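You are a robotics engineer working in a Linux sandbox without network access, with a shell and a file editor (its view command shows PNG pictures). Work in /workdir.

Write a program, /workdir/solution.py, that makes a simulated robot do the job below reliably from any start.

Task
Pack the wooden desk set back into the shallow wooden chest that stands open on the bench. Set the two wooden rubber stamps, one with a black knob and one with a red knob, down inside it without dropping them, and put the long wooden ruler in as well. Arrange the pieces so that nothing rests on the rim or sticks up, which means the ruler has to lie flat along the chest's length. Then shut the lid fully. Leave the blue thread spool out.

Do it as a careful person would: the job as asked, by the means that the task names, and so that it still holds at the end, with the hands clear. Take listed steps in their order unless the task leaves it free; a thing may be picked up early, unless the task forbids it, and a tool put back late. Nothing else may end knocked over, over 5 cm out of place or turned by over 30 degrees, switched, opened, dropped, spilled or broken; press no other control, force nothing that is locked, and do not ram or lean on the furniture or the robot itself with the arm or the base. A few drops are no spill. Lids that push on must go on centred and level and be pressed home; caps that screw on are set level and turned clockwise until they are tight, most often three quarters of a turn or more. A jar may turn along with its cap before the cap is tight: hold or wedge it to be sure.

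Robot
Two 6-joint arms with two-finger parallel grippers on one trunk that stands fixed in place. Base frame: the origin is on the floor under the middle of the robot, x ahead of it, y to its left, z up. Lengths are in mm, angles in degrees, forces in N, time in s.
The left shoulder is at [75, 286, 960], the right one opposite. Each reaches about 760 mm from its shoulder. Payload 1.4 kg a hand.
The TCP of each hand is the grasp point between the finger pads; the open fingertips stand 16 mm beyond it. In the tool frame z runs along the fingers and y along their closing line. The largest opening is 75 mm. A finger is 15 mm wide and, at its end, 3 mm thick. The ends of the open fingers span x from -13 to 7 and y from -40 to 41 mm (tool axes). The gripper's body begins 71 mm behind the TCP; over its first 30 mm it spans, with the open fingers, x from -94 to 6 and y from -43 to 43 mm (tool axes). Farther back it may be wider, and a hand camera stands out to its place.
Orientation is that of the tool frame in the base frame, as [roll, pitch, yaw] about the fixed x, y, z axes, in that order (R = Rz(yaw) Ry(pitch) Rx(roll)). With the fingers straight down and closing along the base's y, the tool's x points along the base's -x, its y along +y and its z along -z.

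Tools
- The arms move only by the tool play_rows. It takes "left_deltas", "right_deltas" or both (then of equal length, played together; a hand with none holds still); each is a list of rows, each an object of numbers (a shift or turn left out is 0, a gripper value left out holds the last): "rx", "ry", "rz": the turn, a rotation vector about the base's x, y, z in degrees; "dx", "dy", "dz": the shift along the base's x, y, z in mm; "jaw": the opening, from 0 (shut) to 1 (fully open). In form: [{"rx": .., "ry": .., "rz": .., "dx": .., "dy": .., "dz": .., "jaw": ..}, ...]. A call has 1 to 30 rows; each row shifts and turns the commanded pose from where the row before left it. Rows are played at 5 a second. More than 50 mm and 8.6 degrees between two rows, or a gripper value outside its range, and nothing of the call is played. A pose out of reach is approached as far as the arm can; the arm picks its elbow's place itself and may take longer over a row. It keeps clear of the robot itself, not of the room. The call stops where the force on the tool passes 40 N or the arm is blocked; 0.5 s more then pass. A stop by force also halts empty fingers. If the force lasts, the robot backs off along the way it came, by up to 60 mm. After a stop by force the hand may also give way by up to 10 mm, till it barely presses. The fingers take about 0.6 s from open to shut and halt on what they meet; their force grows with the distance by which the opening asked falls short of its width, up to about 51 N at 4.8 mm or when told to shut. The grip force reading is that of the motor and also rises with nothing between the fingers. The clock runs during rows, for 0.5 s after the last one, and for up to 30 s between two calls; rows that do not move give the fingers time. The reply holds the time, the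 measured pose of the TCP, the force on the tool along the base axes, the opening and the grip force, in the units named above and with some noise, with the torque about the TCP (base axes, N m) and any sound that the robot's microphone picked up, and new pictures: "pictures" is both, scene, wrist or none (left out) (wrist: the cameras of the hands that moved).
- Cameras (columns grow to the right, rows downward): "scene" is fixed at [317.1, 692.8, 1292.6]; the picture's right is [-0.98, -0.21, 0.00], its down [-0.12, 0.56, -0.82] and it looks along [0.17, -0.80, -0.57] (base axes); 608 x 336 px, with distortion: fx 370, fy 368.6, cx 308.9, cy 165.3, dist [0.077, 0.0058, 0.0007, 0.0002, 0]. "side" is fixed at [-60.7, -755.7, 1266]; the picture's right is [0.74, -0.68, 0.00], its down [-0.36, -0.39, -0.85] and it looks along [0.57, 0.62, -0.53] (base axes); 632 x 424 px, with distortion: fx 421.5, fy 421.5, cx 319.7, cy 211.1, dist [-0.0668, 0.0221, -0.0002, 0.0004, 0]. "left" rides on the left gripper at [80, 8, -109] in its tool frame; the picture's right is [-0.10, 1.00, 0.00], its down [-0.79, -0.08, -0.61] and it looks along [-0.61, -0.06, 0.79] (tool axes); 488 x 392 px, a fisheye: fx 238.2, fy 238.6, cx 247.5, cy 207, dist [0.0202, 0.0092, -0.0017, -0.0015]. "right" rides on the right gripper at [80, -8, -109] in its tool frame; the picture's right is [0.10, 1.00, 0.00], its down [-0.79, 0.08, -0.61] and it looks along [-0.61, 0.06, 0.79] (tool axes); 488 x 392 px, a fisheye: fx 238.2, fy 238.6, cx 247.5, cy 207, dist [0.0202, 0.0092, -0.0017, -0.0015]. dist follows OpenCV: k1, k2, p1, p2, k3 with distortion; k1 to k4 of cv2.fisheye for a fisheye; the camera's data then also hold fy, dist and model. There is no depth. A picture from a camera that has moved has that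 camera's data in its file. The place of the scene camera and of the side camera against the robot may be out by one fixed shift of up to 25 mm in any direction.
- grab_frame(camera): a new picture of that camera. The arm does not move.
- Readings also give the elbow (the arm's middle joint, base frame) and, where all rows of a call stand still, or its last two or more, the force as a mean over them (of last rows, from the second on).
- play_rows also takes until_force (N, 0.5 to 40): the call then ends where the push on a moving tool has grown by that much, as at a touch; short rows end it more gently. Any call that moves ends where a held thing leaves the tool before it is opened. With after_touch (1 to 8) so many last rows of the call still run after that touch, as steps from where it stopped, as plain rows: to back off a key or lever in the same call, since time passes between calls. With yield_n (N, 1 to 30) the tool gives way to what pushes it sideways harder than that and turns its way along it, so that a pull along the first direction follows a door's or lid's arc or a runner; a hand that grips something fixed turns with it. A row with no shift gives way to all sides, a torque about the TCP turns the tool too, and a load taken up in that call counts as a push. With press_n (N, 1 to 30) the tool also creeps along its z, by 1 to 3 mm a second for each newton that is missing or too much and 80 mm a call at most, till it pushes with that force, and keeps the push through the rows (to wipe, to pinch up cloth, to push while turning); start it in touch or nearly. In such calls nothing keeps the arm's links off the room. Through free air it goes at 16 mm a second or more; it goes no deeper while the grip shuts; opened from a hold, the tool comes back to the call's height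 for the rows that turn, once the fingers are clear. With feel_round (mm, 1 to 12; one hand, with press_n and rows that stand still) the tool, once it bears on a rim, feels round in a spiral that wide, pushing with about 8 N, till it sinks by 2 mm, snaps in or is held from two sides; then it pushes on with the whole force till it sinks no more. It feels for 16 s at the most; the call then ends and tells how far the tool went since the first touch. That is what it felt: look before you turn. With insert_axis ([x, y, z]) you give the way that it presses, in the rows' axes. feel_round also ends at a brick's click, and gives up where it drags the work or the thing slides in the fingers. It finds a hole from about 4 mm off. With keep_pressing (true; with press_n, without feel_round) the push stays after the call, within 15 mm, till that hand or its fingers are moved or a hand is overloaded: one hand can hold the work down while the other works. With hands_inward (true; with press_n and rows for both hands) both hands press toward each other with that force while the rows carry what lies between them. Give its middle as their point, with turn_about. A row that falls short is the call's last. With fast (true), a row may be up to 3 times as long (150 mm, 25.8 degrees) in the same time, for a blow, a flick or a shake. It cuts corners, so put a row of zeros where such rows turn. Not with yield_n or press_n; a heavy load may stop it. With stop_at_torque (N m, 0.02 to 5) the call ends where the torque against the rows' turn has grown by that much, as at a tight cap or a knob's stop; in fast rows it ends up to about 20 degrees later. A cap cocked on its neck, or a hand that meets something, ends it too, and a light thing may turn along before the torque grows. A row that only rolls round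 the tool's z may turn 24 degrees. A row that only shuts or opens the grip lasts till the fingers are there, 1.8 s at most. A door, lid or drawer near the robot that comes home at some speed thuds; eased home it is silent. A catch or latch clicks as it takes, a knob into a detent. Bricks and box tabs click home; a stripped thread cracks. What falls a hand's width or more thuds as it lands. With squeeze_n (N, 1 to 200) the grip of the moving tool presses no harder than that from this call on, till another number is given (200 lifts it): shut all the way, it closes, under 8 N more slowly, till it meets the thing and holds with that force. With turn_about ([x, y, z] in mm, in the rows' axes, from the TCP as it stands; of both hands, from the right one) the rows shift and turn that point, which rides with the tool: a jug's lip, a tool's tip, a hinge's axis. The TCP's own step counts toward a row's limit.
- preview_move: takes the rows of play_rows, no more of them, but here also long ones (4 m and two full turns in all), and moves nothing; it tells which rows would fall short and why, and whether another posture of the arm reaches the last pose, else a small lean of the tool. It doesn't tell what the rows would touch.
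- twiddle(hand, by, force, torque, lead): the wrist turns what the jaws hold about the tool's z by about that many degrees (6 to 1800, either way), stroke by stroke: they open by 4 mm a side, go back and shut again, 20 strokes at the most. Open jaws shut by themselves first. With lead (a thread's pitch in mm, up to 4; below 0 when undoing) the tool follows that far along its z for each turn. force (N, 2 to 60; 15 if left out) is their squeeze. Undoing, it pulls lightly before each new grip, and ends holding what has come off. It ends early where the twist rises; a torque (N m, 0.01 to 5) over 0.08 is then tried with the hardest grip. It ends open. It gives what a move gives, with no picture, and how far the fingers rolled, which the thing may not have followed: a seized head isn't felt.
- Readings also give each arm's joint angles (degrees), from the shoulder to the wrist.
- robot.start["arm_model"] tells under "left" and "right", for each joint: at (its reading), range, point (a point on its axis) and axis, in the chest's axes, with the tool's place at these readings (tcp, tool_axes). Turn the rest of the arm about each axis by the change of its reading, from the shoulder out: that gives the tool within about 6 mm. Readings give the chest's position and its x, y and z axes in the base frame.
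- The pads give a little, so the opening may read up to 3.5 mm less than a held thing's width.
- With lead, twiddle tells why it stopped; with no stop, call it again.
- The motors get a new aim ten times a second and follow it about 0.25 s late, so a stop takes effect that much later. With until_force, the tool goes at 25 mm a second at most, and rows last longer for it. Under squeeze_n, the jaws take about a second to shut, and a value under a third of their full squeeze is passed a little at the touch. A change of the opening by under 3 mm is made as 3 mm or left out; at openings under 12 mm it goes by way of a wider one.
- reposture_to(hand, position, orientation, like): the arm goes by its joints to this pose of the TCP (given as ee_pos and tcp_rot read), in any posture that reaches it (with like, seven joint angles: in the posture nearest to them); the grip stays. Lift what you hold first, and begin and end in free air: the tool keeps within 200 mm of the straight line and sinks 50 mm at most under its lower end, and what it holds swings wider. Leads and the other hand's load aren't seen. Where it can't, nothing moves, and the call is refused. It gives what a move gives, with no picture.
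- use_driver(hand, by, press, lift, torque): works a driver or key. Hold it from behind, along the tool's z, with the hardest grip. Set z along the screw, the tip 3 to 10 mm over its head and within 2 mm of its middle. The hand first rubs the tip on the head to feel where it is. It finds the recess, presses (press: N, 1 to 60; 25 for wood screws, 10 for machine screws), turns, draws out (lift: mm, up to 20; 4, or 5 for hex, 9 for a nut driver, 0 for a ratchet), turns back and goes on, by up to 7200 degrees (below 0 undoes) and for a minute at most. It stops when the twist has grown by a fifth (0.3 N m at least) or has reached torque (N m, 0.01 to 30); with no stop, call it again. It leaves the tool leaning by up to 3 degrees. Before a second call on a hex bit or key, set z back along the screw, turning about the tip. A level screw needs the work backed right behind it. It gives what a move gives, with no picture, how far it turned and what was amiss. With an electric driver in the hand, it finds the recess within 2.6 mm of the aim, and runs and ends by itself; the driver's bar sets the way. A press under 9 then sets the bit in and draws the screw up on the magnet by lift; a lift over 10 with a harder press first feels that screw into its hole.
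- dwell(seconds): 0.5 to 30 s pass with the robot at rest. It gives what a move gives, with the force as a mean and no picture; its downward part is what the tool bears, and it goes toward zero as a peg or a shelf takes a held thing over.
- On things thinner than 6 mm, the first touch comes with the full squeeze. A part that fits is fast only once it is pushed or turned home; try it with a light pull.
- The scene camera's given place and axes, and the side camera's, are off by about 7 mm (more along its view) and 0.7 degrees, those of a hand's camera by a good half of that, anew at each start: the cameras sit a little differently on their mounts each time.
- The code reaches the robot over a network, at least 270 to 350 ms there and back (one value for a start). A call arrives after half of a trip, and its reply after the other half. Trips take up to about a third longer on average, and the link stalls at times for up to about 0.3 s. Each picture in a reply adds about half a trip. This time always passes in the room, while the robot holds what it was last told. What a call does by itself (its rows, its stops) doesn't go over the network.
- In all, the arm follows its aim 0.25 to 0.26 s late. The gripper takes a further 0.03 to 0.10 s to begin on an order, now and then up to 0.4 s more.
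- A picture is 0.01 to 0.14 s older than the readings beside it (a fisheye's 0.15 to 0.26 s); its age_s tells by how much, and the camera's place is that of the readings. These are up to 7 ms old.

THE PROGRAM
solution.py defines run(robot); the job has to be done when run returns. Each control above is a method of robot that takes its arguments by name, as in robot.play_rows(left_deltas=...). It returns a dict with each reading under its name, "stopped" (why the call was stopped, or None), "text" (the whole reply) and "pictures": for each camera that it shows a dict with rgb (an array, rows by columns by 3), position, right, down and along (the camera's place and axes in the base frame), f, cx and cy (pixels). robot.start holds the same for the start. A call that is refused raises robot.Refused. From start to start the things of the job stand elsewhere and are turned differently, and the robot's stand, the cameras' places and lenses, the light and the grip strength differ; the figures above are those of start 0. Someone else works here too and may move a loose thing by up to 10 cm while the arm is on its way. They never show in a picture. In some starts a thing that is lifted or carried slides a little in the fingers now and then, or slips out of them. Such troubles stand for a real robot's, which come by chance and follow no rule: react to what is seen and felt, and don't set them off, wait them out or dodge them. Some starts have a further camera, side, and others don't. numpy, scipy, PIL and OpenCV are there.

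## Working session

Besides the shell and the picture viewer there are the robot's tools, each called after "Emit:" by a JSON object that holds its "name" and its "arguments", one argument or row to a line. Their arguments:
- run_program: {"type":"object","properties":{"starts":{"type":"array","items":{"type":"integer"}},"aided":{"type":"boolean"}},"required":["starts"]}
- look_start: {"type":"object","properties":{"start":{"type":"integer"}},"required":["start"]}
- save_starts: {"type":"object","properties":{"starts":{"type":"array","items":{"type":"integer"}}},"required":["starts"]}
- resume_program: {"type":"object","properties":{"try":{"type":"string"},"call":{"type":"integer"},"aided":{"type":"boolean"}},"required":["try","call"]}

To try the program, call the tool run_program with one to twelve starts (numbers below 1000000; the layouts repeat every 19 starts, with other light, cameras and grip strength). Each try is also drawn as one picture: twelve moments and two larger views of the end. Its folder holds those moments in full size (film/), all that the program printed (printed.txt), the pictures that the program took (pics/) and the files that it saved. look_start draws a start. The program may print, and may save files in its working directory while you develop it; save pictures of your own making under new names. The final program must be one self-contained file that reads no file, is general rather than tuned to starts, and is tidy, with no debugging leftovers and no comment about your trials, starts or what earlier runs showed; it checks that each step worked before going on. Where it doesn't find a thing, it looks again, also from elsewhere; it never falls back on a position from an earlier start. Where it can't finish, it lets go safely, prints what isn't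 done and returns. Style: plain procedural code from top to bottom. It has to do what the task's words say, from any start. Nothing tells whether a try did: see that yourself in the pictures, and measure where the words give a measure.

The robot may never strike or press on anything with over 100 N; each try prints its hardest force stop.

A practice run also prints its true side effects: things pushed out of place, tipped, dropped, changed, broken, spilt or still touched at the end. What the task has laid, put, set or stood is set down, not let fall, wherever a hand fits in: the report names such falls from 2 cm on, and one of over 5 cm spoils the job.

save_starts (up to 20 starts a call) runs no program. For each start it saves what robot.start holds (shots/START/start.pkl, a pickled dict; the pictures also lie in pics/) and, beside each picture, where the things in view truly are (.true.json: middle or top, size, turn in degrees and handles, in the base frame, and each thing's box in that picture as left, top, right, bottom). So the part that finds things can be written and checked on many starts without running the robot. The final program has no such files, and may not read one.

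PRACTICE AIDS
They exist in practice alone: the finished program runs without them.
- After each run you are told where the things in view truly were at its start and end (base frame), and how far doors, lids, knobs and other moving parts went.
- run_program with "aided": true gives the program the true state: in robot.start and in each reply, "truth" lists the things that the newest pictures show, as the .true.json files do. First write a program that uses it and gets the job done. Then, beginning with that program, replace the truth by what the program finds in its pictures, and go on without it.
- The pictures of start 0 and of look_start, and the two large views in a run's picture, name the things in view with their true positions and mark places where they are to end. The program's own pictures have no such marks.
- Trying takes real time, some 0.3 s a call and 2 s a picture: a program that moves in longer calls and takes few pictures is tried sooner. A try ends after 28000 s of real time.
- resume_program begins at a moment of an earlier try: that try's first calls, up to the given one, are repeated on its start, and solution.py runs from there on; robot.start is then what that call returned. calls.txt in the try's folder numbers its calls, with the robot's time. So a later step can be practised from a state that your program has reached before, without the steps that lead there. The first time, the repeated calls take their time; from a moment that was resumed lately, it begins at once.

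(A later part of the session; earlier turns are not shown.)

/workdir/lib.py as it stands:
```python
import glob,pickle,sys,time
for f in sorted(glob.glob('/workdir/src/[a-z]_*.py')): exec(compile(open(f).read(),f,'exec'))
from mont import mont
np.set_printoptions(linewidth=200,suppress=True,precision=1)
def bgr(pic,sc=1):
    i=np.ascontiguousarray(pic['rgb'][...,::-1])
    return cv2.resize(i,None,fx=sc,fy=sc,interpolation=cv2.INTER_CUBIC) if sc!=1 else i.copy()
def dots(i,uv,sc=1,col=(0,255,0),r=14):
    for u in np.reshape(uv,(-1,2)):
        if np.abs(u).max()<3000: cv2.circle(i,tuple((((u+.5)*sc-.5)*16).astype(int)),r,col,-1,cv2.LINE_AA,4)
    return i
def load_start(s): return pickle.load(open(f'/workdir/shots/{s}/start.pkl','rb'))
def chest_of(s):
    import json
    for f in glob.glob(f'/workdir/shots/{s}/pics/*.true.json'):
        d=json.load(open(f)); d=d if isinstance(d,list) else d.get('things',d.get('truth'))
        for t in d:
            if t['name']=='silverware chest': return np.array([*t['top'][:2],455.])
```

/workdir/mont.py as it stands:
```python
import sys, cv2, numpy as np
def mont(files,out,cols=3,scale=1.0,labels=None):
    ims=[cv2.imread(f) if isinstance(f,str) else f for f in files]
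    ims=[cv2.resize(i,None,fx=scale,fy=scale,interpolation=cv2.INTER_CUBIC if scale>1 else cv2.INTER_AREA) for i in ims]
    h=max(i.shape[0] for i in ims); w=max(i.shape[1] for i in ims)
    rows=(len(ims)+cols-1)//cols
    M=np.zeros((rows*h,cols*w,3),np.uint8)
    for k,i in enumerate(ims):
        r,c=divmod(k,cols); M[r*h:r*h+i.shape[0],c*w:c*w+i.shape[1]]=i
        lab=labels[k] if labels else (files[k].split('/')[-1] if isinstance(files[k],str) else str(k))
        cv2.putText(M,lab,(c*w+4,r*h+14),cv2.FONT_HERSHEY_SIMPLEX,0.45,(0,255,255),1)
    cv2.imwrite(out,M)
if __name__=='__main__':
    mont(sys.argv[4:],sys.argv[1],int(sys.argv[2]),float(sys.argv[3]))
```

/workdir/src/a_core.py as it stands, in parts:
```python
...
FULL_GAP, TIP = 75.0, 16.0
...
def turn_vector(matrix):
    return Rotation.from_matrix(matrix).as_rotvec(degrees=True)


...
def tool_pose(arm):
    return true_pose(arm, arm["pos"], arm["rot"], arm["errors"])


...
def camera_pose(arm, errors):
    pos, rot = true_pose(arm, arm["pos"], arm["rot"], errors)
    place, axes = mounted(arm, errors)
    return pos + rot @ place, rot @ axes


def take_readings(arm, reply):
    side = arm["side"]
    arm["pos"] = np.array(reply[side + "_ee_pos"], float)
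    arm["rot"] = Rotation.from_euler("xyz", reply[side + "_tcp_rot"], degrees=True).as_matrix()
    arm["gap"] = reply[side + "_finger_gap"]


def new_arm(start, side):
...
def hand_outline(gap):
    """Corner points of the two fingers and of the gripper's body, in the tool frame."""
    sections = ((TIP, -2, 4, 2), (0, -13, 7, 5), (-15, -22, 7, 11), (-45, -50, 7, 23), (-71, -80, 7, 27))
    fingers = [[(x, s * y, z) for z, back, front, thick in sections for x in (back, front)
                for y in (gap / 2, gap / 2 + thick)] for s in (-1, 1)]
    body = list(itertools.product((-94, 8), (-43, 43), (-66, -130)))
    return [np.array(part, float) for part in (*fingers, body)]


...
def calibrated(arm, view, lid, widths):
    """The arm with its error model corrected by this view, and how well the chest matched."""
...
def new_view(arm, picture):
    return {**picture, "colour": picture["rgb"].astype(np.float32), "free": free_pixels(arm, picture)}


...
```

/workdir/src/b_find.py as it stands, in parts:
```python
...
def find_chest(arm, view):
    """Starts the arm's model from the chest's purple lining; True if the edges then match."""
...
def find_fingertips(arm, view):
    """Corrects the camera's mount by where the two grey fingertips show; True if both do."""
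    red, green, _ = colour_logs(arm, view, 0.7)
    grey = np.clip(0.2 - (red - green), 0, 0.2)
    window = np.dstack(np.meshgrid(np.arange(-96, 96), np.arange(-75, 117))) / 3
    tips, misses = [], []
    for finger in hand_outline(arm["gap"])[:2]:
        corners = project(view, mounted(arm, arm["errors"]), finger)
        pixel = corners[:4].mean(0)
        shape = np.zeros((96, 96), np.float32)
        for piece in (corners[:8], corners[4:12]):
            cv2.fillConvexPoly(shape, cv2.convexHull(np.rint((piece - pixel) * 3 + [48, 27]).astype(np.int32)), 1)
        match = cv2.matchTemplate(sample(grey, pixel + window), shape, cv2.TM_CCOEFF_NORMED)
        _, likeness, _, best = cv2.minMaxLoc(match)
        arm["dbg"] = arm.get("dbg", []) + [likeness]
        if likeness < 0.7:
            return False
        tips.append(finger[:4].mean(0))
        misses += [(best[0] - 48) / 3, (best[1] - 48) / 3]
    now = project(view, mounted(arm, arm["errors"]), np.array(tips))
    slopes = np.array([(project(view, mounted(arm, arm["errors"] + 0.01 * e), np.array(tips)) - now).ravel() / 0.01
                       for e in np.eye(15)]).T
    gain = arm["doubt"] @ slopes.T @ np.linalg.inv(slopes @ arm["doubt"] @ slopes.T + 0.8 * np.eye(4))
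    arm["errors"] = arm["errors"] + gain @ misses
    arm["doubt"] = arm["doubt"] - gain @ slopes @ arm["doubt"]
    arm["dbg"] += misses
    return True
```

```bash
cd /workdir; python3 - <<'E'
s=open('src/a_core.py').read()
s=s.replace("((TIP, -2, 4, 2), (0, -13, 7, 5), (-15, -22, 7, 11),","((TIP, -3, 4, 2.5), (0, -13, 6, 4.5), (-15, -22, 7, 10),")
open('src/a_core.py','w').write(s)
s=open('src/b_find.py').read()
s=s.replace('''        arm["dbg"] = arm.get("dbg", []) + [likeness]
''','').replace('''    arm["dbg"] += misses
''','').replace("likeness < 0.7","likeness < 0.8")
open('src/b_find.py','w').write(s)
E
cat > t7.py <<'E'
from lib import *
for s in (1,2,5,7,9,12):
  L=pickle.load(open(f'runs/007_start{s}/log.pkl','rb'))
  for side in('right','left'):
    st=L[0][2]; arm=new_arm(st,side); v=new_view(arm,st['pictures'][side]); a=find_fingertips(arm,v); d0=arm['doubt'].copy(); b=find_chest(arm,v)
    arm['doubt']=arm['doubt']*0.9+d0*0.1
    print(s,side,a,b,arm['errors'])
    for n,k,r in L[1:]:
        if side not in r['pictures']: continue
        take_readings(arm,r); v=new_view(arm,r['pictures'][side]); p0,R0=tool_pose(arm); t=time.time()
        new,cam,q=calibrated(arm,v,92,(5,3,2,1.5,1)); arm=new; p1,R1=tool_pose(arm); c=camera_pose(arm,arm['errors'])
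        print('    ',p1.round(),'q %.2f'%q,'innov',p1-p0,turn_vector(R1@R0.T),'view',cam[0]-c[0],turn_vector(cam[1]@c[1].T))
    print('  ',arm['errors'],round(time.time()-t,2))
E
python3 t7.py | cut -c1-170
```

```text
1 right True True [  -1.4    0.1    0.1    4.1    1.2    2.  -530.6 -180.2 -448.1    0.8   -1.2   -3.1   -0.1    0.     0.5]
     [ -97. -187.  349.] q 0.69 innov [-4.6  1.2 -7.7] [ 0.2  0.2 -0.1] view [-0.   0.  -0.1] [ 0.  0. -0.]
     [-137. -314.  240.] q 0.56 innov [2.2 1.1 0.6] [-0.1  0.1  0.1] view [ 0.3  0.4 -0. ] [ 0. -0.  0.]
     [-102. -341.  168.] q 0.80 innov [2.3 0.6 0.6] [-0.   0.   0.2] view [0.9 0.3 0.5] [ 0.  -0.1  0.1]
     [ -64. -221.  189.] q 0.72 innov [ 0.2 -1.1 -1.1] [0.  0.5 0. ] view [ 0.4 -1.9 -0.4] [-0.1  0.2 -0.1]
     [ -55. -165.  185.] q 0.63 innov [ 0.  -0.7 -0.4] [-0.   0.   0.1] view [-0.2 -1.  -0.5] [-0.1  0.1 -0.1]
     [-111. -310.  256.] q 0.66 innov [ 0.5  0.9 -0.8] [ 0.1 -0.  -0. ] view [ 0.2  1.9 -0.7] [0.3 0.1 0.2]
     [ -95. -406.  184.] q 0.80 innov [0.7 0.8 0.3] [ 0.1  0.  -0. ] view [0.2 1.8 0.6] [ 0.2 -0.1  0.1]
     [ -49. -343.  107.] q 0.79 innov [ 0.1 -0.1  0. ] [ 0.  -0.1 -0. ] view [ 0.1 -0.2  0.5] [-0.  -0.1  0. ]
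     [ -81. -268.  261.] q 0.72 innov [ 0.3  0.1 -0.1] [0. 0. 0.] view [ 0.6 -0.1  0.2] [ 0.1 -0.1  0.1]
     [ -98. -187.  337.] q 0.67 innov [-0.4 -0.1 -0. ] [-0.  0.  0.] view [-0.7 -0.5 -0.6] [-0.2  0.  -0.1]
     [-258. -487.  449.] q 0.70 innov [0.3 0.2 1.4] [ 0. -0. -0.] view [-0.   0.   1.3] [ 0.2 -0.4  0.1]
   [   0.3    0.4   -0.1    4.4    0.8    3.7 -520.6 -189.5 -454.9    2.3   -1.2   -5.5   -0.1    0.1    0.5] 0.08
1 left True True [  -2.5    0.1    0.1    1.5   -0.1   -0.6 -532.8 -161.1 -453.    -1.6    4.7    0.8   -0.2    0.     0. ]
     [-104.   56.  348.] q 0.68 innov [-0.3 -4.  -0.7] [0.6 0.7 0.4] view [ 0. -0. -0.] [0. 0. 0.]
     [-58.  53. 207.] q 0.71 innov [ 2.3  1.  -0.6] [ 0.7 -0.1 -0. ] view [ 0.8 -0.  -0.3] [ 0.1  0.1 -0.1]
     [-36. 118. 249.] q 0.77 innov [ 2.6 -1.6 -0.3] [ 0.   0.3 -0.2] view [ 1.7 -0.9  0.2] [-0.1 -0.   0.1]
     [-57.  82. 336.] q 0.74 innov [ 0.1 -0.4  0.7] [ 0.4 -0.1  0.2] view [-0.1  0.3  0.7] [ 0.1 -0.   0.1]
     [-98.  52. 347.] q 0.67 innov [-0.4 -0.2 -0.3] [ 0. -0. -0.] view [-0.7 -0.3 -0.4] [ 0.  -0.  -0.1]
   [  -0.2   -0.3    0.1    2.9   -0.6    1.5 -528.2 -185.3 -457.    -0.3    5.6   -0.6    0.    -0.    -0.1] 0.08
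2 right True True [   0.6   -0.1   -0.    -1.5    2.6   -0.3 -550.3 -186.3 -449.3    3.6    1.2   -2.9   -0.4   -0.     0.5]
     [-106. -167.  353.] q 0.73 innov [-0.3  0.7 -3.7] [-0.1  0.1  0.2] view [ 0.  0. -0.] [-0.  0.  0.]
     [-135. -302.  243.] q 0.72 innov [ 1.7  0.8 -0.5] [ 0.1 -0.1  0.1] view [ 0.3  0.4 -0.1] [ 0.  -0.1 -0. ]
     [ -97. -330.  172.] q 0.78 innov [ 0.7 -0.2  0.8] [-0.   0.3  0. ] view [ 0.3 -0.4  0.7] [0.1 0.  0. ]
     [ -66. -204.  202.] q 0.72 innov [ 2.  -0.9 -1.8] [-0.2  0.1 -0.1] view [ 1.  -2.6 -0.8] [-0.2  0.2 -0. ]
     [ -58. -149.  194.] q 0.67 innov [ 0.9 -1.7 -0.2] [-0.1  0.   0. ] view [ 0.6 -1.9 -0.5] [-0.1  0.1 -0.2]
     [-111. -299.  263.] q 0.76 innov [ 0.2  0.5 -0.2] [ 0.1 -0.1  0. ] view [-0.2  0.8  0.2] [0.3 0.  0.1]
     [ -96. -402.  194.] q 0.80 innov [0.9 0.7 0.6] [ 0.1 -0.  -0. ] view [0.3 1.7 1. ] [ 0.3 -0.1  0. ]
     [ -47. -335.  113.] q 0.79 innov [ 0.5  0.  -0.1] [ 0.  0. -0.] view [ 0.7 -0.8  0.4] [ 0.1 -0.  -0. ]
     [ -84. -252.  261.] q 0.72 innov [ 0.1 -0.  -0.2] [-0. -0. -0.] view [ 0.4 -0.2 -0.5] [-0.1 -0.  -0.1]
     [-101. -171.  341.] q 0.73 innov [-0.3 -0.2  0.1] [-0.  0.  0.] view [-0.3 -0.7 -0.2] [-0.2 -0.1 -0.2]
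     [-257. -490.  449.] q 0.76 innov [-0.3  0.5  2. ] [ 0.1 -0.  -0. ] view [-0.4  0.   1.9] [ 0.4 -0.4  0. ]
   [   0.3    0.4   -0.3   -1.3    2.2   -0.7 -545.8 -183.4 -451.7    5.7    0.9   -5.    -0.4   -0.2    0.5] 0.08
2 left True True [   0.6   -0.    -0.    -0.8    1.9    1.1 -545.9 -183.6 -450.8    2.5   -3.8   -5.5    0.1   -0.     0.3]
     [-105.   54.  349.] q 0.78 innov [-0.2  1.8 -0.9] [-0.2 -0.  -0.1] view [-0.  0. -0.] [-0. -0. -0.]
     [-59.  51. 214.] q 0.78 innov [ 0.9 -0.3 -0.9] [ 0.2  0.2 -0.1] view [ 0.2 -0.1 -0.3] [ 0.1  0.1 -0.1]
     [-38. 118. 249.] q 0.76 innov [ 2.3 -0.9 -0.7] [-0.1  0.  -0.2] view [ 1.5 -0.4 -0.1] [-0.  -0.1  0.1]
     [-59.  80. 343.] q 0.80 innov [ 0.1 -0.1  0.8] [ 0.1 -0.1  0.1] view [-0.4  0.4  1.1] [ 0.  -0.   0.1]
     [-100.   49.  350.] q 0.79 innov [-0.2 -0.3 -0.1] [ 0. -0. -0.] view [-0.5 -0.4 -0.1] [-0.   0.  -0.1]
   [   0.4   -0.1   -0.    -0.6    1.9    1.2 -543.  -182.1 -453.4    3.5   -3.4   -6.9    0.2    0.     0.1] 0.09
5 right True True [   1.8    0.    -0.    -0.8    0.6    0.5 -442.7  -43.3 -438.8    1.3   -2.     2.4    0.1    0.1   -0. ]
     [-103. -173.  353.] q 0.69 innov [  1.5  -4.4 -11.1] [-0.5 -0.8 -0.2] view [-0.  -0.  -0.1] [-0. -0.  0.]
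     [-129. -302.  252.] q 0.62 innov [-0.3  2.8  0.2] [0.2 0.3 0.1] view [ 0.2  1.  -0.2] [ 0.1 -0.   0. ]
     [ -97. -332.  172.] q 0.78 innov [1.6 0.2 0.2] [-0.   0.3  0.1] view [ 0.5 -0.2  0.3] [ 0.1  0.  -0. ]
     [ -63. -202.  206.] q 0.73 innov [ 1.8 -1.  -0.9] [-0.2  0.  -0.2] view [ 0.6 -2.5 -0.3] [-0.2  0.2 -0.1]
     [ -57. -153.  193.] q 0.63 innov [ 0.4 -1.3 -0.2] [-0.1 -0.   0.1] view [ 0.3 -1.5 -0.5] [-0.   0.1 -0.1]
     [-108. -303.  268.] q 0.67 innov [ 0.2  0.8 -0.5] [ 0.1 -0.  -0. ] view [-0.3  1.2 -0. ] [0.3 0.1 0.1]
     [ -97. -403.  193.] q 0.76 innov [0.4 1.3 0.2] [ 0.1  0.  -0. ] view [-0.1  1.4  0.2] [ 0.2 -0.   0.1]
     [ -45. -334.  113.] q 0.79 innov [ 0.1 -0.1 -0.2] [ 0.  -0.1 -0. ] view [ 0.1 -0.3 -0.2] [-0.  -0.1 -0. ]
     [ -83. -253.  264.] q 0.75 innov [ 0.  -0.   0.2] [-0.  0. -0.] view [-0.1 -0.2  0.5] [-0.  0. -0.]
     [-101. -174.  344.] q 0.69 innov [-0.4 -0.1  0.1] [-0. -0.  0.] view [-0.5 -0.6  0.3] [-0.  -0.1 -0.1]
     [-163. -337.  445.] q 0.63 innov [-0.4  0.2  0.7] [ 0. -0. -0.] view [-0.2  0.2  1.4] [ 0.3 -0.3  0. ]
   [   0.4   -0.3    0.5   -0.9    0.8   -0.8 -439.3  -36.5 -451.3    3.9   -2.6    0.6   -0.1   -0.3   -0.1] 0.08
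5 left True True [  -1.1   -0.    -0.    -1.3   -1.7   -0.4 -448.1  -29.3 -448.6   -5.     2.8    1.7   -0.2   -0.2    0. ]
     [-105.   55.  349.] q 0.65 innov [ 1.9  2.8 -2.9] [-0.2  0.3 -0. ] view [ 0.  0. -0.] [-0.  0. -0.]
     [-60.  50. 213.] q 0.70 innov [ 1.4  1.3 -0.6] [ 0.3  0.1 -0.3] view [ 0.4  0.2 -0.1] [ 0.1  0.1 -0.2]
     [-43. 125. 242.] q 0.72 innov [ 2.3 -1.3  0.1] [ 0.1  0.3 -0. ] view [ 1.4 -0.5  0.7] [-0.1 -0.   0.1]
     [-61.  83. 347.] q 0.74 innov [-0.2 -0.4  0.6] [ 0.3 -0.1  0.2] view [-0.3  0.2  0.8] [ 0.1 -0.1  0. ]
     [-100.   53.  344.] q 0.65 innov [-0.1 -0.5 -0.5] [ 0. -0.  0.] view [-0.7 -0.7 -0.8] [ 0.  0. -0.]
   [  -0.1   -0.1   -0.    -0.8   -1.3    0.8 -445.   -33.3 -453.    -3.3    3.8    0.4    0.2   -0.3   -0. ] 0.09
7 right False True [   6.7    0.     0.    -0.5    2.7    0.8 -479.  -108.2 -449.2    0.     0.3    0.1    0.    -0.     0. ]
     [ -97. -169.  346.] q 0.69 innov [15.1 -7.5 -7.9] [-0.9 -0.5 -0. ] view [ 0.2  0.1 -0.1] [-0. -0.  0.]
     [-120. -301.  246.] q 0.65 innov [-7.2 -0.1 -0.9] [ 0.3  0.8 -0. ] view [-0.2  0.1  0.3] [0.2 0.1 0.1]
     [ -91. -327.  166.] q 0.77 innov [-2.2  0.7 -0.1] [ 0.5 -0.8  0.1] view [-0.1  0.2 -0.2] [-0.  -0.2  0.2]
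     [ -57. -197.  197.] q 0.72 innov [3.7 1.3 0. ] [-0.6 -0.6 -0.3] view [ 0.6 -0.4 -0.5] [-0.3  0.  -0. ]
     [ -50. -151.  189.] q 0.67 innov [ 1.4 -1.9  1.3] [-0.  0.  0.] view [ 1.8  0.1 -1.3] [-0.1  0.   0. ]
     [-105. -301.  263.] q 0.72 innov [ 1.7 -0.1  0.7] [ 0.1 -0.1  0. ] view [ 0.7  1.1 -0.1] [ 0.2 -0.   0.1]
     [ -94. -402.  189.] q 0.80 innov [1.2 1.  0.8] [ 0.1 -0.   0. ] view [0.4 1.4 0.1] [ 0.2 -0.1  0. ]
     [ -38. -329.  111.] q 0.79 innov [-0.9  0.   1. ] [ 0.  -0.1  0. ] view [-0.7  1.  -0.4] [-0.1 -0.2  0.2]
     [ -75. -248.  263.] q 0.72 innov [ 0.  -0.1  0.4] [-0. -0. -0.] view [-0.  -0.3 -0.1] [-0.1  0.  -0. ]
     [ -96. -173.  341.] q 0.70 innov [-0.1 -0.  -0.2] [-0.1 -0.  -0. ] view [ 0.1 -0.4 -0.4] [-0.2 -0.2 -0.1]
     [-206. -386.  448.] q 0.70 innov [-0.3  0.3  1.6] [ 0. -0. -0.] view [-0.3  0.1  1.5] [ 0.4 -0.3  0. ]
   [   0.3   -0.1    0.2   -0.4    2.2   -5.8 -487.5  -77.4 -453.9    0.9    1.4    4.5   -0.3   -0.3   -0.1] 0.08
7 left True True [   1.1   -0.1   -0.1   -3.7   -0.2    1.4 -516.2  -86.9 -452.2   -4.7    3.4    8.    -0.2   -0.     0.2]
     [-107.   46.  351.] q 0.72 innov [ 5.2 -3.4  0.4] [-0.4  0.6  0.1] view [ 0.1 -0.  -0. ] [-0.  0. -0.]
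     [-60.  43. 218.] q 0.74 innov [ 0.4 -1.  -0.1] [-0.   0.2 -0.1] view [ 0.2 -0.2 -0. ] [ 0.   0.  -0.1]
     [-43. 114. 243.] q 0.74 innov [ 2.  -0.7 -0.3] [ 0.   0.1 -0.1] view [ 1.2 -0.3  0.3] [-0. -0.  0.]
     [-63.  73. 349.] q 0.72 innov [-0.3 -0.   0.6] [ 0.  -0.1  0.1] view [-0.7  0.4  1. ] [ 0.  -0.1  0.1]
     [-97.  43. 350.] q 0.71 innov [-0.1 -0.3 -0.3] [ 0.  0. -0.] view [-0.4 -0.4 -0.5] [ 0.   0.1 -0.1]
   [   0.    -0.3   -0.1   -3.     0.1    0.3 -503.8  -84.3 -453.1   -4.     3.7    6.9   -0.2    0.     0.1] 0.08
9 right True True [   1.3    0.1    0.1    3.9    1.2    1.6 -524.9  -95.5 -457.5   -0.7    1.1    3.3   -0.2    0.1    0.4]
     [ -99. -188.  342.] q 0.75 innov [ 4.8 -4.3 -2.9] [ 0.   0.7 -0.2] view [ 0.1 -0.  -0. ] [0. 0. 0.]
     [-125. -309.  248.] q 0.72 innov [0.2 3.4 3.8] [-0.4  0.3 -0. ] view [0.2 0.7 0.4] [0. 0. 0.]
     [ -99. -337.  167.] q 0.76 innov [-0.1  0.8  0.9] [ 0.  -0.5  0.1] view [0.4 0.9 0.3] [-0.  -0.1  0.1]
     [ -61. -214.  189.] q 0.75 innov [ 0.7 -0.5 -0.8] [-0.2  0.1 -0.1] view [ 0.2 -1.3 -0.4] [-0.2  0.2 -0.1]
     [ -54. -163.  182.] q 0.65 innov [-0.1 -0.1 -0.2] [-0.1  0.1  0. ] view [-0.5 -0.5  0.1] [-0.1  0.  -0.1]
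     [-109. -307.  255.] q 0.77 innov [ 0.1  0.7 -0.5] [0. 0. 0.] view [-0.   1.2 -0.4] [0.1 0.  0.2]
     [-101. -402.  181.] q 0.79 innov [0.5 0.4 0.4] [0. 0. 0.] view [0.4 0.6 0.6] [-0.  -0.1  0.1]
     [ -47. -337.  107.] q 0.78 innov [ 0.2 -0.1 -0.1] [-0.  -0.1  0. ] view [ 0.1 -0.2  0.3] [-0.1 -0.1  0.1]
     [ -84. -264.  258.] q 0.73 innov [ 0.   0.  -0.1] [ 0. -0.  0.] view [ 0.2 -0.1  0. ] [ 0.  -0.1 -0. ]
     [ -98. -184.  338.] q 0.73 innov [-0.3 -0.2 -0. ] [ 0.  0. -0.] view [-0.5 -0.6 -0.4] [-0.1  0.1 -0.1]
     [-256. -389.  446.] q 0.74 innov [ 0.4 -0.1  0.9] [-0.1 -0.   0. ] view [-0.1 -0.1  1.2] [ 0.1 -0.4  0.2]
   [   0.5    0.1    0.2    4.6    1.2    0.9 -518.2  -87.8 -456.7   -0.5    0.6    1.5   -0.4    0.4    0.5] 0.08
9 left True True [   1.    -0.1   -0.    -2.9   -3.6   -0.1 -563.   -87.4 -451.5   -0.3   -2.5    1.1   -0.2   -0.1    0.5]
     [-100.   50.  351.] q 0.76 innov [  4.  -10.7  -1.2] [-0.2  0.5  0.2] view [ 0.1 -0.1 -0. ] [-0.  0.  0.]
     [-58.  46. 216.] q 0.77 innov [-0.2 -1.6 -0.4] [-0.   0.3 -0.1] view [ 0.  -0.3 -0.1] [ 0.   0.1 -0.2]
     [-38. 117. 253.] q 0.71 innov [ 1.5 -0.9 -0.2] [ 0.2  0.  -0.1] view [ 1.1 -0.5  0. ] [-0.  -0.   0.1]
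     [-63.  78. 351.] q 0.81 innov [-0.2 -0.2  0.9] [ 0.  -0.2  0.1] view [-0.5  0.2  1.2] [ 0.  -0.1  0.1]
     [-97.  45. 350.] q 0.76 innov [-0.2 -0.2 -0.2] [-0. -0. -0.] view [-0.4 -0.3 -0.3] [-0.   0.  -0.1]
   [  -0.9   -0.1   -0.    -2.3   -3.9   -2.  -550.4  -87.5 -452.7   -0.1   -1.8    0.1    0.     0.1    0.4] 0.08
12 right True True [  -1.1   -0.    -0.    -0.7    0.1   -0.4 -444.9  -78.7 -438.3   -0.5    0.6    1.1   -0.2   -0.     0.2]
     [-104. -170.  352.] q 0.74 innov [ -5.7  -1.3 -11.4] [ 0.3 -0.2  0. ] view [-0.  -0.  -0.1] [ 0. -0. -0.]
     [-129. -299.  251.] q 0.67 innov [ 3.   0.1 -1.5] [ 0.1 -0.   0.2] view [ 0.5  0.5 -0.4] [-0.  -0.   0.1]
     [ -97. -331.  170.] q 0.80 innov [ 1.3  0.1 -0.9] [ 0.1 -0.   0.1] view [ 0.6 -0.  -0.2] [ 0.  -0.1  0. ]
     [ -65. -203.  204.] q 0.73 innov [ 1.3 -0.7 -1.1] [-0.1  0.1 -0.1] view [ 0.7 -2.  -0.6] [-0.1  0.2 -0. ]
     [ -57. -148.  193.] q 0.64 innov [ 0.2 -1.  -0.2] [0.  0.  0.1] view [ 0.2 -1.2 -0.4] [ 0.   0.1 -0.1]
     [-108. -300.  266.] q 0.75 innov [ 0.2  0.3 -0. ] [ 0.1 -0.   0. ] view [-0.   0.6  0.2] [0.2 0.  0.1]
     [ -97. -402.  191.] q 0.80 innov [0.2 0.8 0.2] [0. 0. 0.] view [-0.1  1.   0.1] [0.1 0.  0.1]
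     [ -44. -334.  111.] q 0.80 innov [ 0.2 -0.1 -0.1] [ 0. -0.  0.] view [ 0.1 -0.4  0. ] [-0.  -0.1  0.1]
     [ -83. -251.  262.] q 0.71 innov [ 0.1  0.1 -0.1] [0. 0. 0.] view [ 0.3  0.1 -0.1] [ 0.  0. -0.]
     [-103. -172.  343.] q 0.74 innov [-0.4 -0.   0.2] [-0. -0. -0.] view [-0.6 -0.2  0.3] [-0.1 -0.1 -0.1]
     [-162. -386.  445.] q 0.71 innov [-0.2 -0.1  1.4] [ 0.  0. -0.] view [-0.2 -0.1  1.9] [ 0.2 -0.3  0.1]
   [  -0.1   -0.1   -0.3   -0.6   -0.2    0.3 -443.7  -86.8 -453.8    0.8    0.6   -1.    -0.2    0.     0.3] 0.08
12 left True True [  -1.     0.     0.     0.7   -1.1   -0.8 -438.6  -66.9 -451.4   -1.4   -1.5   -3.3    0.    -0.1    0. ]
     [-104.   61.  347.] q 0.76 innov [ 1.6 -9.  -2.7] [0.5 0.5 0.2] view [ 0.  -0.1 -0. ] [0. 0. 0.]
     [-58.  55. 208.] q 0.75 innov [ 1.5 -0.4 -0.7] [ 0.4  0.2 -0.1] view [ 0.4 -0.  -0.2] [ 0.1  0.1 -0.2]
     [-45. 127. 240.] q 0.75 innov [ 1.8 -0.9 -0.6] [-0.   0.1 -0.1] view [ 1.2 -0.5 -0.2] [-0.  -0.   0.1]
     [-58.  87. 343.] q 0.76 innov [ 0.1 -0.6  0.9] [ 0.3 -0.1  0.2] view [-0.2  0.2  1.2] [ 0.  -0.   0.1]
     [-97.  56. 345.] q 0.75 innov [-0.2 -0.1 -0.1] [ 0.  0. -0.] view [-0.6 -0.2 -0.2] [ 0.1 -0.  -0. ]
   [  -0.1   -0.1   -0.2    2.2   -1.4    0.1 -433.8  -85.5 -456.    -0.4   -0.7   -4.4    0.3   -0.1   -0.1] 0.09
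```

```bash
cd /workdir && ls && cat src/a_core.py
```

```text
V.pkl
V2.pkl
base.py
dump.py
e1.py
e2.py
e3.py
e4.py
e5.py
e6.py
fitb.py
fitg.py
fitk.py
kin.py
lib.py
mont.py
pics
runs
search.py
search2.py
shots
show.sh
solution.py
src
start0
t1.py
t2.py
t3.py
t4.py
t5.py
t6.py
t7.py
trk.py
trk2.py
v
vis.py
"""Pack two rubber stamps and a ruler into the open chest, then shut its lid.

Places are given in the chest's frame: the origin lies on the bench under the
middle of the chest, x points to the hinge, y along the chest's length, z up.
The arms' readings are some degrees off, so every picture of a hand camera is
matched to the chest's edges and corrects a model of that arm.
"""
import itertools

import cv2
import numpy as np
from scipy.spatial.transform import Rotation

X, Y, Z = np.eye(3)

# The chest: half its outer depth and length, and the heights of rim and floor.
HALF_X, HALF_Y, WALL, RIM, FLOOR = 134.3, 235.6, 12.4, 87.0, 13.5
HINGE = np.array([137.0, 0.0, 89.0])
LID_MIDDLE, LID_HALF = np.array([-136.8, 0.0, 10.9]), np.array([134.9, 237.0, 7.2])
LID_OPEN = 92.0

# The arm's links, and the longest stretch from shoulder to wrist that is used.
UPPER_ARM, FOREARM, WRIST_LINK, STRETCH = 264.0, 252.3, 74.0, 503.0
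WRIST_IN_TOOL = np.array([-43.9, 0.0, -166.5])
FULL_GAP, TIP = 75.0, 16.0

# The model of an arm's errors: six joint offsets, the chest's place, and the
# shift and turn of the camera on its mount. These are their spreads.
ERROR_SPREAD = np.array([4, .5, .5, 3, 3, 3, 40, 40, 40, 3.5, 3.5, 3.5, .4, .4, .4])
VIEW_SPREAD = np.array([1.2, 1.2, 1.2, .2, .2, .2])


# ------------------------------------------------------------------ geometry

def turn(vector):
    return Rotation.from_rotvec(vector, degrees=True).as_matrix()


def turn_vector(matrix):
    return Rotation.from_matrix(matrix).as_rotvec(degrees=True)


def unit(vectors):
    return vectors / (np.linalg.norm(vectors, axis=-1, keepdims=True) + 1e-12)


def pointing(yaw, lean, roll=0.0):
    """Tool axes for fingers that lean out of the vertical toward the heading yaw."""
    return turn(yaw * Z) @ turn(roll * X) @ turn(-lean * Y) @ np.diag([-1.0, 1.0, -1.0])


def chest_boxes(lid):
    """Four walls, the floor and the lid, each as (middle, half size, axes)."""
    level = np.eye(3)
    boxes = []
    for s in (-1, 1):
        boxes.append(([s * (HALF_X - WALL / 2), 0, RIM / 2], [WALL / 2, HALF_Y, RIM / 2], level))
        boxes.append(([0, s * (HALF_Y - WALL / 2), RIM / 2], [HALF_X, WALL / 2, RIM / 2], level))
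    boxes.append(([0, 0, FLOOR / 2], [HALF_X, HALF_Y, FLOOR / 2], level))
    boxes.append((HINGE + turn(lid * Y) @ LID_MIDDLE, LID_HALF, turn(lid * Y)))
    return boxes


def first_hit(origin, rays, boxes):
    """How far each ray runs till it meets a box, and which box that is (-1: none)."""
    nearest, which = np.full(len(rays), 1e6), np.full(len(rays), -1)
    for i, (middle, half, axes) in enumerate(boxes):
        start, way = (origin - middle) @ axes, rays @ axes + 1e-12
        low, high = (-np.array(half) - start) / way, (half - start) / way
        enter, leave = np.minimum(low, high).max(1), np.maximum(low, high).min(1)
        hit = (enter <= leave) & (enter > 0) & (enter < nearest)
        nearest[hit], which[hit] = enter[hit], i
    return nearest, which


# ------------------------------------------------------------------ arm model

def posture(arm, pos, rot):
    """Joint axes as (point, axis), stretch, and wrist pitch and roll for a pose as read."""
    wrist = pos + rot @ WRIST_IN_TOOL
    out = unit((wrist - arm["base"]) * [1, 1, 0])
    across = np.cross(Z, out)
    last_link = unit(rot[:, 2] - across * (across @ rot[:, 2]))
    shoulder, joint4 = arm["base"] + 20 * out, wrist - WRIST_LINK * last_link
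    stretch = np.linalg.norm(joint4 - shoulder)
    cosine = (UPPER_ARM ** 2 + stretch ** 2 - FOREARM ** 2) / (2 * UPPER_ARM * stretch)
    bend = np.degrees(np.arccos(np.clip(cosine, -1, 1)))
    elbow = shoulder + UPPER_ARM * turn(-bend * across) @ unit(joint4 - shoulder)
    fore, axis5 = unit(joint4 - elbow), np.cross(across, last_link)
    pitch = np.degrees(np.arctan2(np.cross(fore, last_link) @ across, fore @ last_link)) - 13.7
    roll = np.degrees(np.arctan2(np.cross(axis5, rot[:, 0]) @ rot[:, 2], axis5 @ rot[:, 0]))
    axes = [(arm["base"], Z), (shoulder, across), (elbow, across), (joint4, across),
            (wrist, axis5), (wrist, rot[:, 2])]
    return axes, stretch, pitch, roll


def true_pose(arm, pos, rot, errors):
    """The pose in the chest's frame for a pose as read."""
    for (point, axis), offset in zip(posture(arm, pos, rot)[0][::-1], errors[5::-1]):
        joint = turn(offset * axis)
        pos, rot = point + joint @ (pos - point), joint @ rot
    return pos + errors[6:9], rot


def read_pose(arm, pos, rot):
    """The pose as read that truly brings the tool to this pose in the chest's frame."""
    heading = turn(-arm["errors"][0] * Z)
    aim_pos = arm["base"] + heading @ (pos - arm["errors"][6:9] - arm["base"])
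    aim_rot = heading @ rot
    for _ in range(4):
        got_pos, got_rot = true_pose(arm, aim_pos, aim_rot, arm["errors"])
        aim_pos, aim_rot = aim_pos + heading @ (pos - got_pos), aim_rot @ got_rot.T @ rot
    return aim_pos, aim_rot


def strain(arm, pos, rot):
    """How far a pose lies beyond what the arm does with ease; below 0 it is reachable."""
    _, stretch, pitch, roll = posture(arm, *read_pose(arm, pos, rot))
    return max(stretch - STRETCH, abs(pitch) - 83, abs(roll) - 113)


def tool_pose(arm):
    return true_pose(arm, arm["pos"], arm["rot"], arm["errors"])


def mounted(arm, errors):
    """The camera's place and axes in the tool frame."""
    return arm["mount"][0] + errors[9:12], turn(errors[12:15]) @ arm["mount"][1]


def camera_pose(arm, errors):
    pos, rot = true_pose(arm, arm["pos"], arm["rot"], errors)
    place, axes = mounted(arm, errors)
    return pos + rot @ place, rot @ axes


def take_readings(arm, reply):
    side = arm["side"]
    arm["pos"] = np.array(reply[side + "_ee_pos"], float)
    arm["rot"] = Rotation.from_euler("xyz", reply[side + "_tcp_rot"], degrees=True).as_matrix()
    arm["gap"] = reply[side + "_finger_gap"]


def new_arm(start, side):
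    base = np.array(start["arm_model"][side]["point"][0]) * [1, 1, 0] + start["chest position"]
    arm = {"side": side, "base": base, "errors": np.zeros(15), "doubt": np.diag(ERROR_SPREAD ** 2)}
    take_readings(arm, start)
    picture = start["pictures"][side]
    axes = np.array([picture["right"], picture["down"], picture["along"]]).T
    arm["mount"] = ((picture["position"] - arm["pos"]) @ arm["rot"],
                    turn(turn_vector(arm["rot"].T @ axes)))
    return arm


# ------------------------------------------------------------------ pictures

def project(picture, camera, points):
    """Pixels of points in a fisheye picture."""
    local = (points - camera[0]) @ camera[1]
    off_axis = np.hypot(local[..., 0], local[..., 1]) + 1e-9
    angle = np.arctan2(off_axis, local[..., 2])
    scale = angle * np.polyval([*picture["dist"][::-1], 1], angle ** 2) / off_axis
    return (local[..., :2] * scale[..., None] * [picture["f"], picture["fy"]]
            + [picture["cx"], picture["cy"]])


def pixel_rays(picture, camera, pixels):
    flat = (pixels - [picture["cx"], picture["cy"]]) / [picture["f"], picture["fy"]]
    angle = radius = np.linalg.norm(flat, axis=-1, keepdims=True)
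    for _ in range(5):
        angle = radius / np.polyval([*picture["dist"][::-1], 1], angle ** 2)
    return np.concatenate([np.sin(angle) * unit(flat), np.cos(angle)], -1) @ camera[1].T


def sample(image, pixels):
    """Values of an image at a two-dimensional array of pixels; 0 outside it."""
    return cv2.remap(image, pixels.astype(np.float32), None, cv2.INTER_LINEAR)


def hand_outline(gap):
    """Corner points of the two fingers and of the gripper's body, in the tool frame."""
    sections = ((TIP, -3, 4, 2.5), (0, -13, 6, 4.5), (-15, -22, 7, 10), (-45, -50, 7, 23), (-71, -80, 7, 27))
    fingers = [[(x, s * y, z) for z, back, front, thick in sections for x in (back, front)
                for y in (gap / 2, gap / 2 + thick)] for s in (-1, 1)]
    body = list(itertools.product((-94, 8), (-43, 43), (-66, -130)))
    return [np.array(part, float) for part in (*fingers, body)]


def free_pixels(arm, picture):
    """1 where the picture shows the room, 0 on the hand itself and outside the lens."""
    free = np.zeros(picture["rgb"].shape[:2], np.uint8)
    cv2.circle(free, (round(picture["cx"]), round(picture["cy"])), 258, 1, -1)
    for part in hand_outline(arm["gap"]):
        pixels = project(picture, mounted(arm, arm["errors"]), part)
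        cv2.fillConvexPoly(free, cv2.convexHull(pixels.astype(np.int32)), 0)
    return cv2.erode(free, np.ones((9, 9), np.uint8), borderValue=0).astype(np.float32)


def edge_points(lid):
    """Points along the edges of chest and lid, with the edges' directions."""
    outer = ([0, 0, RIM / 2], [HALF_X, HALF_Y, RIM / 2], np.eye(3))
    hollow = ([0, 0, (RIM + FLOOR) / 2], [HALF_X - WALL, HALF_Y - WALL, (RIM - FLOOR) / 2], np.eye(3))
    points, ways = [], []
    for middle, half, axes in (outer, hollow, chest_boxes(lid)[-1]):
        for k, s, t in itertools.product(range(3), (-1, 1), (-1, 1)):
            for along in np.linspace(-1, 1, int(half[k] / 4) + 2)[1:-1]:
                points.append(middle + axes @ (np.roll([along, s, t], k) * half))
                ways.append(axes[:, k])
    points, ways = np.array(points), np.array(ways)
    off_hinge = np.linalg.norm((points - HINGE) * [1, 0, 1], axis=1) > 20
    return points[off_hinge], ways[off_hinge]


OUTSIDE, WOOD, VELVET, RIM_TOP = range(4)


def visible_edges(view, camera, lid):
    """Edge points in sight: points, pixels, normals and the surfaces on both sides."""
    points, ways = edge_points(lid)
    boxes = chest_boxes(lid)
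    pixels = project(view, camera, points)
    normals = unit(project(view, camera, points + ways) - pixels)[:, ::-1] * [1, -1]
    sides = []
    for s in (-0.7, 0.7):
        rays = pixel_rays(view, camera, pixels + s * normals)
        far, box = first_hit(camera[0], rays, boxes)
        on_top = camera[0][2] + far * rays[:, 2] > RIM - 0.01
        sides.append(np.select([box < 0, box == 4, box == 5, on_top], [OUTSIDE, VELVET, WOOD, RIM_TOP], WOOD))
    hidden_by = (np.linalg.norm(points - camera[0], axis=1)
                 - first_hit(camera[0], unit(points - camera[0]), boxes)[0])
    keep = (hidden_by < 1.5) & (sides[0] != sides[1]) & (sample(view["free"], pixels[None])[0] > 0.5)
    normals *= np.sign(sides[1] - sides[0])[:, None]
    return points[keep], pixels[keep], normals[keep], np.minimum(*sides)[keep], np.maximum(*sides)[keep]


def colour_steps(view, pixels, normals, first, second, reach):
    """Places and strengths of the steps in colour that each edge point could belong to."""
    offsets = np.arange(-reach, reach + 0.1, 0.5)
    line = pixels[:, None] + offsets[:, None] * normals[:, None]
    along = normals[:, None, ::-1] * [1, -1]
    colour = sum(sample(view["colour"], line + k * along) for k in range(-2, 3)) / 5
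    before, after = (colour[:, :-4] + colour[:, 1:-3]) / 2, (colour[:, 3:-1] + colour[:, 4:]) / 2
    change = (after - before) / ((before + after).mean(2, keepdims=True) / 2 + 15)
    size = np.linalg.norm(change, axis=2)
    red, green, blue = np.log((after + 8) / (before + 8)).transpose(2, 0, 1)
    first, second = first[:, None], second[:, None]
    step = np.select(
        [(first == OUTSIDE) & (second == RIM_TOP), first == OUTSIDE, second == VELVET],
        [size * np.where(red > green, 1, 0.5), size * np.clip((red - green) / 0.05, 0, 1),
         size * np.clip((blue - red) / 0.05, 0, 1)],
        np.maximum(change.sum(2) / np.sqrt(3), 0))
    step *= sample(view["free"], line[:, 2:-2]) > 0.5
    a, b, c = step[:, :-2], step[:, 1:-1], step[:, 2:]
    peak = (b >= a) & (b > c)
    places = offsets[3:-3] + peak * 0.25 * (a - c) / np.minimum(a - 2 * b + c, -1e-9)
    return places, peak * b ** 2 / (b ** 2 + 0.15 ** 2)


def nudged(camera, change):
    return camera[0] + change[:3], turn(change[3:]) @ camera[1]


def match_chest(view, camera, doubt, lid, widths):
    """Moves a camera pose of the given doubt till the chest's edges fit the picture.

    Returns the change, the information that the picture holds, and the share of edges found.
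    """
    change, prior = np.zeros(6), np.linalg.inv(doubt)
    for width in widths:
        points, pixels, normals, first, second = visible_edges(view, nudged(camera, change), lid)
        if len(points) < 30:
            return change, np.zeros((6, 6)), 0.0
        places, strengths = colour_steps(view, pixels, normals, first, second, int(3 * width) + 5)
        slopes = np.stack([((project(view, nudged(camera, change + 0.01 * e), points) - pixels)
                            * normals).sum(1) / 0.01 for e in np.eye(6)], 1)
        begin = change
        for spread in width * np.array([1, 1, .85, .7, .7, .6, .6]):
            misses = places - (slopes @ (change - begin))[:, None]
            pulls = strengths * np.exp(-0.5 * (misses / spread) ** 2)
            total = pulls.sum(1) + 1e-9
            found = total / (total + 0.15)
            weighted = slopes.T * found / (8 * spread ** 2)
            information = weighted @ slopes
            change = change + np.linalg.solve(
                information + prior, weighted @ ((pulls * misses).sum(1) / total) - prior @ change)
    return change, information, found.mean()


def calibrated(arm, view, lid, widths):
    """The arm with its error model corrected by this view, and how well the chest matched."""
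    camera = camera_pose(arm, arm["errors"])
    slopes = []
    for e in np.eye(15):
        place, axes = camera_pose(arm, arm["errors"] + 0.01 * e)
        slopes.append(np.r_[place - camera[0], turn_vector(axes @ camera[1].T)] / 0.01)
    slopes = np.array(slopes).T
    link = arm["doubt"] @ slopes.T
    doubt = slopes @ link + np.diag(VIEW_SPREAD ** 2)
    change, information, quality = match_chest(view, camera, doubt, lid, widths)
    errors = arm["errors"] + link @ np.linalg.solve(doubt, change)
    shrink = link @ information @ np.linalg.solve(np.eye(6) + doubt @ information, link.T)
    better = {**arm, "errors": errors, "doubt": arm["doubt"] - (shrink + shrink.T) / 2}
    return better, nudged(camera, change), quality


def new_view(arm, picture):
    return {**picture, "colour": picture["rgb"].astype(np.float32), "free": free_pixels(arm, picture)}


def hand_grey(arm, view):
    """The colour of the grey gripper, as a measure of the camera's colour cast."""
    body = np.array([[(6, y, z) for y in range(-30, 31, 4) for z in range(-70, -100, -4)]], float)
    grey = np.median(sample(view["colour"], project(view, mounted(arm, arm["errors"]), body))[0], 0)
    return grey / grey.mean()
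```

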